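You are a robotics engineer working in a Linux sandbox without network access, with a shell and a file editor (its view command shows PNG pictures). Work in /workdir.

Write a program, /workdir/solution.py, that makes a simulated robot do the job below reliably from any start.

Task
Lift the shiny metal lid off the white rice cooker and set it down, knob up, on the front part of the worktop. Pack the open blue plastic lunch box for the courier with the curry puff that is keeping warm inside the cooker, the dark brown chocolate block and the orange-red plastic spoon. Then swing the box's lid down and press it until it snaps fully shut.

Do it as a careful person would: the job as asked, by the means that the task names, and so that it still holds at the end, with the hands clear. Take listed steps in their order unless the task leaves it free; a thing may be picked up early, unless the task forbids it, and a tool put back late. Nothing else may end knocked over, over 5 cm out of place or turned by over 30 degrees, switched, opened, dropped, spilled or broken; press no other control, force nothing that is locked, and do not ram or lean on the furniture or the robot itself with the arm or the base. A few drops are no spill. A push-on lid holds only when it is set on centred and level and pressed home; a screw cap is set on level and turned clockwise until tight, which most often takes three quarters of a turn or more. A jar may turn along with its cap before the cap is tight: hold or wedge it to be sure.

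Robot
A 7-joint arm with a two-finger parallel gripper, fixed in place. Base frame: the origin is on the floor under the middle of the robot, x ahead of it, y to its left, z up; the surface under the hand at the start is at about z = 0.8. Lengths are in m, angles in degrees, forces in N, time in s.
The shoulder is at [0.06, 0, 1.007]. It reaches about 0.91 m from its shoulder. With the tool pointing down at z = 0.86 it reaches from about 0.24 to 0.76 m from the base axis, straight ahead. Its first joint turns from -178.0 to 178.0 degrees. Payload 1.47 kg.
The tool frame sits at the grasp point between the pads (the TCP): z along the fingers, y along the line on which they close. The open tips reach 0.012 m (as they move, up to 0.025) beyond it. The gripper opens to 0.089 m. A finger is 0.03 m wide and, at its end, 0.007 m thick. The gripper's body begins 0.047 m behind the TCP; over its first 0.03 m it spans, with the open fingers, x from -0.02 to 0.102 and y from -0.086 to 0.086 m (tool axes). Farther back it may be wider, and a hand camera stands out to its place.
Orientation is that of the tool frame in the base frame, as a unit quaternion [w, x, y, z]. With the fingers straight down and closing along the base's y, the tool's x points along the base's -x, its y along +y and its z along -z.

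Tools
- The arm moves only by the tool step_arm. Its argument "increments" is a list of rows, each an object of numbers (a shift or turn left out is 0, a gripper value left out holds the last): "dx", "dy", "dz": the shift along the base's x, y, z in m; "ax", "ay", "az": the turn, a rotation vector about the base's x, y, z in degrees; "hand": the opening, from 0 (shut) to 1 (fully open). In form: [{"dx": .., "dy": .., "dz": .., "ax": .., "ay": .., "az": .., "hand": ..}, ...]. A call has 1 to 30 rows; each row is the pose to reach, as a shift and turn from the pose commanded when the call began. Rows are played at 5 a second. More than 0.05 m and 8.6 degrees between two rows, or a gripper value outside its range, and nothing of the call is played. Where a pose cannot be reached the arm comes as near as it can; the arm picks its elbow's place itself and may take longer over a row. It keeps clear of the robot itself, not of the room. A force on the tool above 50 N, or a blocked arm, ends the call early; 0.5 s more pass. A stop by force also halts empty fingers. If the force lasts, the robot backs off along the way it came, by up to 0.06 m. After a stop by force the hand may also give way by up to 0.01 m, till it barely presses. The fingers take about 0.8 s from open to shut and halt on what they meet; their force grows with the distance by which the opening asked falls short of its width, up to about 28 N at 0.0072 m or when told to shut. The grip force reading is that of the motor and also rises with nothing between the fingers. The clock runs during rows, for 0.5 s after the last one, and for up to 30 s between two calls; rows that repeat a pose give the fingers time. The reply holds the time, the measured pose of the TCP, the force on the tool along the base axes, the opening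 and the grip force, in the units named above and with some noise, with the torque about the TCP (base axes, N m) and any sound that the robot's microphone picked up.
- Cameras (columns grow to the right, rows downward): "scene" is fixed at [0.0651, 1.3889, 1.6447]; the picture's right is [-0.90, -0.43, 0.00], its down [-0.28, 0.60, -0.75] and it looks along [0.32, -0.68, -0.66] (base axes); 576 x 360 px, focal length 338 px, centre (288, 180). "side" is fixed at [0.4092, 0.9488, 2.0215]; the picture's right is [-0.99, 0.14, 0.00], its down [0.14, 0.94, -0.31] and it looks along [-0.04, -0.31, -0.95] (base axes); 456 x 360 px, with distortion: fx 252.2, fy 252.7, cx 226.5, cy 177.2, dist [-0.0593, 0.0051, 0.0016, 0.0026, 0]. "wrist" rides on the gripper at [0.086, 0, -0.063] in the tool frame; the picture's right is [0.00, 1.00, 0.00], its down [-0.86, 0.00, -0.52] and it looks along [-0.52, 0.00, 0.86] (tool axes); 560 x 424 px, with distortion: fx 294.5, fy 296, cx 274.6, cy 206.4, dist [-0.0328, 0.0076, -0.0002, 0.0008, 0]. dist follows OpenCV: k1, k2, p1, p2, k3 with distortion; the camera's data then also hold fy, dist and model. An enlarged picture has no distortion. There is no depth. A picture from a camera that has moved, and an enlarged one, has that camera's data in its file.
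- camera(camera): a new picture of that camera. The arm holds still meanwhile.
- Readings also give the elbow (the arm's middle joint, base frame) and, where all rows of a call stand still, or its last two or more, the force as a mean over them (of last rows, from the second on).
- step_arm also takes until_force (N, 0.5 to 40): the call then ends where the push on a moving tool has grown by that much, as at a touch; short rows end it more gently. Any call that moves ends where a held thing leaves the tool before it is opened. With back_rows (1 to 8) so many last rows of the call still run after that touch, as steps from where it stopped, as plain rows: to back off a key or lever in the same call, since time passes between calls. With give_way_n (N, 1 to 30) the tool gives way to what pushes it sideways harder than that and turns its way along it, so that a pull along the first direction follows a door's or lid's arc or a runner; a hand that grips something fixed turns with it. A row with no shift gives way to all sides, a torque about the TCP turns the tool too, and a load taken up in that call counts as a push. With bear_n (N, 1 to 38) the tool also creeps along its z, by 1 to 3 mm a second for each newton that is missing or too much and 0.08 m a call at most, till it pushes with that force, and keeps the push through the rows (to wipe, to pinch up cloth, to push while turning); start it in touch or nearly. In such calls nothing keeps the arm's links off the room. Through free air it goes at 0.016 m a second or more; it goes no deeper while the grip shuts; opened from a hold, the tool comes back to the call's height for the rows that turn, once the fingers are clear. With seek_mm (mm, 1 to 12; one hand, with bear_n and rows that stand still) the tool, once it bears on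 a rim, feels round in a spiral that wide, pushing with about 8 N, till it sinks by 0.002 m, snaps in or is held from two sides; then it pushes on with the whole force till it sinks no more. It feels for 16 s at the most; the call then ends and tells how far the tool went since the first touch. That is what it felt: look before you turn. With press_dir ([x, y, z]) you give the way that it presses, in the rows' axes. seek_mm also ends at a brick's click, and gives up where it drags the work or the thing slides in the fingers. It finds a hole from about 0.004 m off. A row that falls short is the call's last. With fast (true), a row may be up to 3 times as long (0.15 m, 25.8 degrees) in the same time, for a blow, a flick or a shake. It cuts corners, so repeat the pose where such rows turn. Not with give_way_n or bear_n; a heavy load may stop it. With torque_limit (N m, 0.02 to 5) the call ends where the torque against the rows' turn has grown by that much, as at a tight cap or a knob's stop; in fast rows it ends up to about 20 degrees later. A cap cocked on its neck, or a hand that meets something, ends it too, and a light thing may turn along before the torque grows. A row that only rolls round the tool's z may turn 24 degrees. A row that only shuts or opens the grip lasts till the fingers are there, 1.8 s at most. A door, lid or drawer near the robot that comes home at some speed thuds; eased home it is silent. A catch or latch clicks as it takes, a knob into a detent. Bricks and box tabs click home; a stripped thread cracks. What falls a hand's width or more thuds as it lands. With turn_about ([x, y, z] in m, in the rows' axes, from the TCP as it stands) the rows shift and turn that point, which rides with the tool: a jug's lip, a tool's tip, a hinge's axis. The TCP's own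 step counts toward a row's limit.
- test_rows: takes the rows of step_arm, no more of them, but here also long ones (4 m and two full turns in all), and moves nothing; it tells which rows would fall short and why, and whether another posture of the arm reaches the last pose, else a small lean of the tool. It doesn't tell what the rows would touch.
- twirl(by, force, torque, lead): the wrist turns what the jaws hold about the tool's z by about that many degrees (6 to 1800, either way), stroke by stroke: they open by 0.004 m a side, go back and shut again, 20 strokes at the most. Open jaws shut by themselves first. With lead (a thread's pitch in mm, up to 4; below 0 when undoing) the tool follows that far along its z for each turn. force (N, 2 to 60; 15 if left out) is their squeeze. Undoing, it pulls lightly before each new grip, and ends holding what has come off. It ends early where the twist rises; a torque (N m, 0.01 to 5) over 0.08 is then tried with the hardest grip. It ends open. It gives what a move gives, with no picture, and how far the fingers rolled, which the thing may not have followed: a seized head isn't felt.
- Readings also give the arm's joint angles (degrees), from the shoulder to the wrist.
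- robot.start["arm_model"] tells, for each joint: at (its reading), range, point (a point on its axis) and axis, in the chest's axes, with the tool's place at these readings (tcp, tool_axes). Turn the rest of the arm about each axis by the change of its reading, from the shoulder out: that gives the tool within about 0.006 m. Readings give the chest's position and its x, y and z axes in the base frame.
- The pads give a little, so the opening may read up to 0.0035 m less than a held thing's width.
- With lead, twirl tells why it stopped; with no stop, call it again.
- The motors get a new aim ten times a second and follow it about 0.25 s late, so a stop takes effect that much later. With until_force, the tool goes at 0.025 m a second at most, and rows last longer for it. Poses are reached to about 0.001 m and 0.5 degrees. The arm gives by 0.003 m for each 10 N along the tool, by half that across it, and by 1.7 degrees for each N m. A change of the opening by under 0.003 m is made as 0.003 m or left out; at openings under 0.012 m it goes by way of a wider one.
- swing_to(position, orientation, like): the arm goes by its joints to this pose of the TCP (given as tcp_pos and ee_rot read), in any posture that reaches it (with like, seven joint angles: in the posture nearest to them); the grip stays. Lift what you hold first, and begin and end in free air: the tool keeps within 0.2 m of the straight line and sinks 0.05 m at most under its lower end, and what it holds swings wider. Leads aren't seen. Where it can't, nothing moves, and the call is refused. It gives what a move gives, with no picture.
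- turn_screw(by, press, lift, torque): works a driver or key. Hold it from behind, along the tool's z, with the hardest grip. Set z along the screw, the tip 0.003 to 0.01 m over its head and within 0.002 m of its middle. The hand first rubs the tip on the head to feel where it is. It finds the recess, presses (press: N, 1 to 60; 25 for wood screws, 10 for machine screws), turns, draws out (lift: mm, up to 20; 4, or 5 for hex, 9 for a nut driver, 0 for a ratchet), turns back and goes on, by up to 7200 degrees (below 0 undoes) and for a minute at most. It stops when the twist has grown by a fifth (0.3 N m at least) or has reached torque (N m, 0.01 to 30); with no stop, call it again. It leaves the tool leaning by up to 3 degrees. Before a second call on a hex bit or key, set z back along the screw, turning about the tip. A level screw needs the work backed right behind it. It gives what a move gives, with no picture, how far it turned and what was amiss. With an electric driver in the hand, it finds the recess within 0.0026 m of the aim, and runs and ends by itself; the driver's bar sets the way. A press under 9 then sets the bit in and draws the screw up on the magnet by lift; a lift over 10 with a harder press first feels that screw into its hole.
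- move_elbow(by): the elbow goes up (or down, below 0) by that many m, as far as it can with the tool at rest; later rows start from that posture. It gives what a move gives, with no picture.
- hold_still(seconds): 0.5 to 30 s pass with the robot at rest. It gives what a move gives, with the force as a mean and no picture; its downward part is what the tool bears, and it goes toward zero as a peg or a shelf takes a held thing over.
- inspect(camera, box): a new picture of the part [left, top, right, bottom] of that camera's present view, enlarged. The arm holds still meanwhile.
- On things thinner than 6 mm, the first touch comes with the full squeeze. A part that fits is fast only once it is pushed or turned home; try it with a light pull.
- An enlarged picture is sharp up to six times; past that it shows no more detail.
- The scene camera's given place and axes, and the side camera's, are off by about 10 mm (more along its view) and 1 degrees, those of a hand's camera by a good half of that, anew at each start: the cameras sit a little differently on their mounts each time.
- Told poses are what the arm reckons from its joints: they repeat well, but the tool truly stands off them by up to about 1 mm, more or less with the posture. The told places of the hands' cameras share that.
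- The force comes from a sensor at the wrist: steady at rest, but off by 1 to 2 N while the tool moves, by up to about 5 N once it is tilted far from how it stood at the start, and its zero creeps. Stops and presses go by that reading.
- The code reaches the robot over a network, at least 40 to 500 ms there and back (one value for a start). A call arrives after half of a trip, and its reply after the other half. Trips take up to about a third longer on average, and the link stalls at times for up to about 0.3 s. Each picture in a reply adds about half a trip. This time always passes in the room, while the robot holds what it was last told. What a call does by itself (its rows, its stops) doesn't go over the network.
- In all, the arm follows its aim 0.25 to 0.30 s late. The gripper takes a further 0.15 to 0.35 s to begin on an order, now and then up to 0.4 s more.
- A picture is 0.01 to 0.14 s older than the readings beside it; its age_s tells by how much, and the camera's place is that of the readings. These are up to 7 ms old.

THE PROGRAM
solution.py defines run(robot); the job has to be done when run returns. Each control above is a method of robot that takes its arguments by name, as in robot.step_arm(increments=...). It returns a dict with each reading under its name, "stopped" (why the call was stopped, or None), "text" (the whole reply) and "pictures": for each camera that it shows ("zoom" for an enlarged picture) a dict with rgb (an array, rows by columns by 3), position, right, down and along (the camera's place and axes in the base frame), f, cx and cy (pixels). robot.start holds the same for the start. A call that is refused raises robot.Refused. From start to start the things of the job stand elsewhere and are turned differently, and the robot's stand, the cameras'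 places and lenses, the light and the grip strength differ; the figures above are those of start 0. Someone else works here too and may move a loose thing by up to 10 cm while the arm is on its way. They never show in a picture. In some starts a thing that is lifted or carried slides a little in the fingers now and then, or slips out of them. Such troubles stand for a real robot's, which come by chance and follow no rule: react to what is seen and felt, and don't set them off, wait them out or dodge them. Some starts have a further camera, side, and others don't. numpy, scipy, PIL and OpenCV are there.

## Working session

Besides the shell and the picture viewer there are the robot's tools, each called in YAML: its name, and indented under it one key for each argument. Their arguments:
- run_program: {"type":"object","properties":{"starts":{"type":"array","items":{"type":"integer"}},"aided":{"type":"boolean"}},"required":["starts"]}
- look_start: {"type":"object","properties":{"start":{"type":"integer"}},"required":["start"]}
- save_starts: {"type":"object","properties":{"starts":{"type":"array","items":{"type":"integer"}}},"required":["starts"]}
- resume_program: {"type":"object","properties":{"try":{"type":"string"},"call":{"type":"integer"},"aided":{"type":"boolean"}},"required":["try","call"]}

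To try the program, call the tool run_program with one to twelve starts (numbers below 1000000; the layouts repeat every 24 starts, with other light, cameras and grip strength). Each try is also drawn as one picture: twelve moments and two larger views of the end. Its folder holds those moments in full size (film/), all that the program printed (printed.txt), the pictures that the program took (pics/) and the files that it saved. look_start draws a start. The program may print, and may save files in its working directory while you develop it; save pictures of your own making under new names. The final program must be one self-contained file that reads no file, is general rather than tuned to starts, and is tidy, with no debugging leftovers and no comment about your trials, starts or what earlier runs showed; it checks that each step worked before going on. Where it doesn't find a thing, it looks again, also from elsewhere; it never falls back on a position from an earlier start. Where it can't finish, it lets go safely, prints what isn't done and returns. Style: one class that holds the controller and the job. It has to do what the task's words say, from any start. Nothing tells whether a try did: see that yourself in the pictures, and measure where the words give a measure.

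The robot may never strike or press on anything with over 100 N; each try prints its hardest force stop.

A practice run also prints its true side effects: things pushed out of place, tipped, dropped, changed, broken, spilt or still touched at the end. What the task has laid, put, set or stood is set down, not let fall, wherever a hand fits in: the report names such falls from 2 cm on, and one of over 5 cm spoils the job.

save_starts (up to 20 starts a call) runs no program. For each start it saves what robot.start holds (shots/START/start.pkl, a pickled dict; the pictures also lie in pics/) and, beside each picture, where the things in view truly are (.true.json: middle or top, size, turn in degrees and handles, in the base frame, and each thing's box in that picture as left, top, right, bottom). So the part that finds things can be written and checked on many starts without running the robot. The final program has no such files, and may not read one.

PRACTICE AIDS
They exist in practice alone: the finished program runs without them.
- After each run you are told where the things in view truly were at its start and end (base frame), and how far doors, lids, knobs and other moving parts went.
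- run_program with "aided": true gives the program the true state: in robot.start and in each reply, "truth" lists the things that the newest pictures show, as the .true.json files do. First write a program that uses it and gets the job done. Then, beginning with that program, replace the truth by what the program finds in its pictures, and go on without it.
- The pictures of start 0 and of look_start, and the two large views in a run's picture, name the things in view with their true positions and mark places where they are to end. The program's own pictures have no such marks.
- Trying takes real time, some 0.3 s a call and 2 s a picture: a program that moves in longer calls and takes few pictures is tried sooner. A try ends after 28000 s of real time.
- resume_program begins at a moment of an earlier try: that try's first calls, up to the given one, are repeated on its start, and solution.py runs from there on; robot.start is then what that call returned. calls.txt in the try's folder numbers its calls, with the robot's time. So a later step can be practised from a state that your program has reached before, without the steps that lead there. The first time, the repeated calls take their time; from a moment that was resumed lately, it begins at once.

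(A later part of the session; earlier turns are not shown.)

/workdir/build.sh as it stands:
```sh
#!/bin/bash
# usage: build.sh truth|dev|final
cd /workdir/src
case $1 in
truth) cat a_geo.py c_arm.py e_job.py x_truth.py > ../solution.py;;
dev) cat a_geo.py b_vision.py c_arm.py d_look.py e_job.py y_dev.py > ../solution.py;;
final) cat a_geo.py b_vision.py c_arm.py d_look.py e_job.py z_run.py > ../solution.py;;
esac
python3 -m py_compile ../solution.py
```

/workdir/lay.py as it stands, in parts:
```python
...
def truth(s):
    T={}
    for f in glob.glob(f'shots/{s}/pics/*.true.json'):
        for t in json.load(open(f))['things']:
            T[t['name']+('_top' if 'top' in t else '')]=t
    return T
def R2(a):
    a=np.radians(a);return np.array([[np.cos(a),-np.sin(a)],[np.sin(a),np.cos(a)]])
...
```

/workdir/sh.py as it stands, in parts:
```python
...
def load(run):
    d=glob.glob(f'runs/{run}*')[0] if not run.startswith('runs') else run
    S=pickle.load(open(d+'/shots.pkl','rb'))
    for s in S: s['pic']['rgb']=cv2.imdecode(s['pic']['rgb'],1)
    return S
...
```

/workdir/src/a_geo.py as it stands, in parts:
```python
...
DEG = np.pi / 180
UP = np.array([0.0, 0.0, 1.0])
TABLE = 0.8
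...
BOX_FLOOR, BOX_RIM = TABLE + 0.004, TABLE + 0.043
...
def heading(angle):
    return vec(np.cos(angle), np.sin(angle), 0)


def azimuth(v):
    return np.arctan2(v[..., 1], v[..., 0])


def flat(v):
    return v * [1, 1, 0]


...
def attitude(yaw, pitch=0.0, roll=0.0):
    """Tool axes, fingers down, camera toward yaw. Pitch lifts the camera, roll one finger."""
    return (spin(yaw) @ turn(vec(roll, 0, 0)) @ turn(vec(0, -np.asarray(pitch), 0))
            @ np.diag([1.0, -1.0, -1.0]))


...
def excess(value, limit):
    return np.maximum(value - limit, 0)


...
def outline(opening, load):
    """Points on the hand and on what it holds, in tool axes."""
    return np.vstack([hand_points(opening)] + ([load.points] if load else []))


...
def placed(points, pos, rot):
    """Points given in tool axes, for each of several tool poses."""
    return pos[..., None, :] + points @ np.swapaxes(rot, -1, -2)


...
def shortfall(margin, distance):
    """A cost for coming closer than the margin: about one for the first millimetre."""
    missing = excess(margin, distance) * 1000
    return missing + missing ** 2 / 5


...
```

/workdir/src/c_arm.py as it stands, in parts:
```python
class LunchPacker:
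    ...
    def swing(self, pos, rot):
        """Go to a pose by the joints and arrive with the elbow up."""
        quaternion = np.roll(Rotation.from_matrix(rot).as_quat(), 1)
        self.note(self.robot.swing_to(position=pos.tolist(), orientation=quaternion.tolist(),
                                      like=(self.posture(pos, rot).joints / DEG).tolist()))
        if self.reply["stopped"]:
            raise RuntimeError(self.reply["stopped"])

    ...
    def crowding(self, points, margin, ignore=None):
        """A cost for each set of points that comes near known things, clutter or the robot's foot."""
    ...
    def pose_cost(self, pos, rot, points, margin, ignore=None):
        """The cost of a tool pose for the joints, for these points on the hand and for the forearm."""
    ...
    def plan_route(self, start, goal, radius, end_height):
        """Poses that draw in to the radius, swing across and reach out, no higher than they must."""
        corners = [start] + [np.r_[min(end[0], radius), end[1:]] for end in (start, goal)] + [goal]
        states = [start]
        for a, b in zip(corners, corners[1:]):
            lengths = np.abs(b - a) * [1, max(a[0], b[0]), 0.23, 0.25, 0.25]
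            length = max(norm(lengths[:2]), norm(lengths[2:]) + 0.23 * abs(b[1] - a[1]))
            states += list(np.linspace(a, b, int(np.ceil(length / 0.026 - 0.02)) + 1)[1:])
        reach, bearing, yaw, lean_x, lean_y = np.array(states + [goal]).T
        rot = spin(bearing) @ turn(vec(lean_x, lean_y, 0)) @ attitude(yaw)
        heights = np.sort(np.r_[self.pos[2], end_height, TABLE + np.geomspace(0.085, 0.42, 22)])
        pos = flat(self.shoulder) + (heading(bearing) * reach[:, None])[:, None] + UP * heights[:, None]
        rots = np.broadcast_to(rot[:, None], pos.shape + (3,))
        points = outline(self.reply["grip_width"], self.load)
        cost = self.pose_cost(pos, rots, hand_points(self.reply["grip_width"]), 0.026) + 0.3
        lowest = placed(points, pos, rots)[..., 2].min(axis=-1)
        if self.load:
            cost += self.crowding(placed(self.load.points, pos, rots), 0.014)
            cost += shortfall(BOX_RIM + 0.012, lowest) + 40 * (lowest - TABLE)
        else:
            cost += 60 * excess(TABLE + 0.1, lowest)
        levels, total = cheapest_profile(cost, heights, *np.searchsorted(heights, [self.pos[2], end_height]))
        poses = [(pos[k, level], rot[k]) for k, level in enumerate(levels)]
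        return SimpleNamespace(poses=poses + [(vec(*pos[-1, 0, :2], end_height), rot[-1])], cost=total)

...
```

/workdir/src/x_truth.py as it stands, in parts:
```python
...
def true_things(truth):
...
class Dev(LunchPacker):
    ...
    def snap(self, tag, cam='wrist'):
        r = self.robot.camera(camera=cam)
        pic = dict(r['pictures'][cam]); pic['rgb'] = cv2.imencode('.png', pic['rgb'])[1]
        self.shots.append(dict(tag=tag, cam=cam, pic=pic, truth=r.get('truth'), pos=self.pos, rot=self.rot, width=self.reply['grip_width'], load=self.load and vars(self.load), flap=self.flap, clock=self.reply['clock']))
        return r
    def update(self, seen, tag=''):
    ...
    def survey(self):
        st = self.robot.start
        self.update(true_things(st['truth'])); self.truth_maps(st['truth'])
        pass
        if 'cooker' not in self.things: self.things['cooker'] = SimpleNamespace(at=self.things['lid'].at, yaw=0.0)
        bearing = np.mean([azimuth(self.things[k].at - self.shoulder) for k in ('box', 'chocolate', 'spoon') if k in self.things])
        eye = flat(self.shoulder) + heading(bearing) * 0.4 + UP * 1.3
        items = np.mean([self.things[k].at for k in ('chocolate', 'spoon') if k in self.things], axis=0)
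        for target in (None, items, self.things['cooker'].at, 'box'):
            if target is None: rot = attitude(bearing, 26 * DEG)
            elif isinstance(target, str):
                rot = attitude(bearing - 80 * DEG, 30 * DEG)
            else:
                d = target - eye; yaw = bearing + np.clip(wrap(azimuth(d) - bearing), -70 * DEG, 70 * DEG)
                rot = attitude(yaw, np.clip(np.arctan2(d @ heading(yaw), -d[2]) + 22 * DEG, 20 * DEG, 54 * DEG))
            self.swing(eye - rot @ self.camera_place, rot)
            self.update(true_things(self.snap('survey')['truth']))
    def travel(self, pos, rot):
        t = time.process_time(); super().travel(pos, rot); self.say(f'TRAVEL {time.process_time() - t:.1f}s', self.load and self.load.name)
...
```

```bash
cd /workdir; python3 - <<'E'
p='src/c_arm.py'; s=open(p).read()
a=s.index('        points = outline(self.reply["grip_width"], self.load)\n        cost = self.pose_cost(pos, rots'); b=s.index('        levels, total = cheapest')
s=s[:a]+'''        points = outline(self.reply["grip_width"], self.load)
        low_parts = placed(points[points[:, 2] > 0], pos, rots)
        lowest = low_parts[..., 2].min(axis=-1)
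        cost = (self.pose_cost(pos, rots, points[points[:, 2] <= 0], 0.026) + 0.3
                + self.crowding(low_parts, 0.014 if self.load else 0.03))
        if self.load:
            cost += shortfall(BOX_RIM + 0.012, lowest) + 40 * (lowest - TABLE)
        else:
            cost += 60 * excess(TABLE + 0.1, lowest)
'''+s[b:]
open(p,'w').write(s)
E
./build.sh truth; python3 t_route.py 0 | cut -c1-150
cat > t2.py <<'E'
from lay import *
for s in range(24):
    T=truth(s); w=T['worktop_top']; a=w['yaw']-180; c=np.array(w['top'][:2])
    k=lambda p:R2(-a)@(np.array(p[:2])-c)+[0.4,0.63]
    st=pickle.load(open(f'shots/{s}/start.pkl','rb'))
    B=lambda p:int(np.degrees(np.arctan2(p[1],p[0]-.06)))
    r=lambda p:round(float(np.hypot(p[1],p[0]-.06)),2)
    P=[st['tcp_pos'],T['rice cooker lid']['centre'],T['lunch box_top']['top'],T['chocolate block']['centre'],T['soup spoon']['centre']]
    print(s,int(a),'sh',np.round(k([.06,0]),2),'tcp',np.round(k(P[0]),2),'bear start,cook,box,ch,sp',[B(p) for p in P],[r(p) for p in P],'disp',[(n,np.round(k(t['centre']),2),t['centre'][2],t.get('size')) for n,t in T.items() if 'disp' in n and n!='dispenser tap'][:1])
E
python3 t2.py
```

```text
0 to lid 35 [33, 33, 33, 33, 33, 33, 33, 33, 33, 33, 33, 33, 33, 33, 33, 33, 33, 33, 33, 33, 33, 33, 33, 33, 33, 33, 33, 33, 33, 33, 33, 30, 30, 30, 3
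0 with lid 0.9s 24 [22, 20, 20, 19, 19, 19, 19, 19, 18, 18, 18, 16, 16, 17, 17, 17, 17, 17, 17, 16, 8, 5, 5, 5]
0 to curry puff 33 [15, 15, 15, 15, 15, 16, 17, 22, 22, 24, 24, 24, 24, 24, 24, 24, 24, 24, 24, 24, 24, 24, 24, 24, 26, 26, 26, 26, 26, 26, 22, 19, 17
0 with curry puff 0.7s 18 [18, 18, 18, 18, 18, 18, 19, 19, 19, 19, 19, 18, 15, 12, 11, 6, 6, 6]
0 to chocolate 28 [13, 13, 13, 13, 13, 13, 13, 13, 13, 13, 13, 13, 13, 13, 13, 13, 13, 13, 13, 13, 13, 13, 13, 13, 13, 13, 13, 13]
0 with chocolate 0.6s 22 [5, 5, 5, 5, 5, 5, 5, 5, 5, 5, 5, 5, 5, 5, 5, 5, 5, 5, 5, 5, 6, 6]
0 to spoon 21 [12, 12, 12, 12, 12, 12, 12, 12, 12, 12, 12, 12, 12, 12, 12, 12, 12, 12, 12, 12, 12]
0 with spoon 0.8s 20 [5, 5, 5, 5, 5, 5, 5, 5, 5, 5, 5, 5, 5, 5, 5, 6, 6, 6, 6, 6]
0 0 sh [0.06 0.  ] tcp [0.36 0.4 ] bear start,cook,box,ch,sp [53, 25, 50, 66, 70] [0.5, 0.7, 0.4, 0.53, 0.74] disp []
1 -315 sh [-0.01  0.46] tcp [0.34 0.51] bear start,cook,box,ch,sp [53, 31, 3, 54, 73] [0.35, 0.72, 0.43, 0.35, 0.43] disp []
2 0 sh [0.06 0.  ] tcp [0.18 0.37] bear start,cook,box,ch,sp [71, 25, 50, 49, 65] [0.39, 0.7, 0.42, 0.67, 0.61] disp []
3 -45 sh [0.04 0.09] tcp [0.27 0.34] bear start,cook,box,ch,sp [2, -27, -40, 20, -11] [0.33, 0.68, 0.32, 0.64, 0.4] disp []
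4 0 sh [0.06 0.05] tcp [0.27 0.41] bear start,cook,box,ch,sp [59, 21, 39, 42, 68] [0.42, 0.68, 0.4, 0.68, 0.62] disp []
5 0 sh [0.01 0.05] tcp [0.18 0.43] bear start,cook,box,ch,sp [65, 19, 35, 53, 61] [0.42, 0.72, 0.38, 0.5, 0.63] disp []
6 0 sh [0.06 0.45] tcp [0.38 0.37] bear start,cook,box,ch,sp [-13, -13, -42, 15, 36] [0.33, 0.65, 0.42, 0.32, 0.35] disp []
7 0 sh [0.01 0.05] tcp [0.4  0.15] bear start,cook,box,ch,sp [13, 19, 28, 43, 63] [0.4, 0.72, 0.37, 0.56, 0.69] disp []
8 0 sh [0.06 0.1 ] tcp [0.21 0.48] bear start,cook,box,ch,sp [68, 17, 18, 44, 54] [0.41, 0.66, 0.32, 0.52, 0.67] disp []
9 0 sh [0.06 0.05] tcp [0.38 0.31] bear start,cook,box,ch,sp [38, 21, 44, 45, 59] [0.41, 0.68, 0.34, 0.68, 0.67] disp []
10 0 sh [0.01 0.05] tcp [0.34 0.05] bear start,cook,box,ch,sp [0, 19, 26, 48, 64] [0.33, 0.72, 0.38, 0.52, 0.69] disp []
11 0 sh [0.06 0.  ] tcp [ 0.32 -0.03] bear start,cook,box,ch,sp [-5, 25, 27, 58, 67] [0.26, 0.7, 0.25, 0.72, 0.68] disp []
12 0 sh [0.06 0.05] tcp [0.26 0.42] bear start,cook,box,ch,sp [61, 21, 52, 69, 62] [0.42, 0.68, 0.48, 0.6, 0.72] disp []
13 0 sh [0.06 0.  ] tcp [ 0.39 -0.  ] bear start,cook,box,ch,sp [0, 25, 27, 69, 61] [0.33, 0.7, 0.25, 0.52, 0.43] disp []
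14 -45 sh [-0.01  0.09] tcp [0.43 0.15] bear start,cook,box,ch,sp [-37, -28, -23, -25, 2] [0.44, 0.73, 0.31, 0.51, 0.48] disp []
15 0 sh [0.06 0.  ] tcp [ 0.39 -0.02] bear start,cook,box,ch,sp [-2, 25, 51, 44, 65] [0.33, 0.7, 0.39, 0.58, 0.77] disp []
16 0 sh [0.01 0.05] tcp [0.24 0.49] bear start,cook,box,ch,sp [62, 19, 41, 58, 54] [0.49, 0.72, 0.48, 0.64, 0.57] disp []
17 -45 sh [-0.01  0.04] tcp [0.36 0.16] bear start,cook,box,ch,sp [-27, -25, 1, -2, 11] [0.39, 0.74, 0.46, 0.65, 0.68] disp []
18 0 sh [0.06 0.05] tcp [0.37 0.19] bear start,cook,box,ch,sp [24, 21, 55, 62, 71] [0.34, 0.68, 0.4, 0.74, 0.69] disp []
19 0 sh [0.06 0.1 ] tcp [0.3 0.2] bear start,cook,box,ch,sp [22, 17, 33, 57, 56] [0.26, 0.66, 0.34, 0.63, 0.42] disp []
20 0 sh [0.01 0.05] tcp [ 0.32 -0.06] bear start,cook,box,ch,sp [-19, 19, 10, 45, 59] [0.33, 0.72, 0.33, 0.67, 0.56] disp []
21 0 sh [0.06 0.  ] tcp [ 0.38 -0.04] bear start,cook,box,ch,sp [-7, 25, 24, 59, 69] [0.32, 0.7, 0.35, 0.61, 0.75] disp []
22 0 sh [0.06 0.  ] tcp [ 0.39 -0.01] bear start,cook,box,ch,sp [-2, 25, 40, 65, 70] [0.33, 0.7, 0.38, 0.48, 0.75] disp []
23 0 sh [0.01 0.  ] tcp [0.25 0.11] bear start,cook,box,ch,sp [25, 23, 22, 54, 62] [0.27, 0.74, 0.39, 0.67, 0.75] disp []
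```

```bash
cd /workdir; python3 - <<'E'
p='src/x_truth.py'; s=open(p).read()
a=s.index("        bearing = np.mean(["); b=s.index("    def travel(self")
s=s[:a]+'''        for cam, pic in st['pictures'].items():
            pic = dict(pic); pic['rgb'] = cv2.imencode('.png', pic['rgb'])[1]
            self.shots.append(dict(tag='start', cam=cam, pic=pic, truth=st['truth'], pos=self.pos, rot=self.rot, width=st['grip_width'], load=None, flap=self.flap, clock=0))
        bearing = np.mean([azimuth(self.things[k].at - self.shoulder) for k in ('box', 'spoon') if k in self.things])
        eye = flat(self.shoulder) + heading(bearing) * 0.38 + UP * 1.3
        for yaw, pitch in ((0, 24), (75, 50), (0, 50), (-75, 50)):
            rot = attitude(bearing + yaw * DEG, pitch * DEG)
            self.swing(eye - rot @ self.camera_place, rot)
            self.update(true_things(self.snap('survey')['truth']))
'''+s[b:]
open(p,'w').write(s)
E
./build.sh truth
```

```text
(no output)
```

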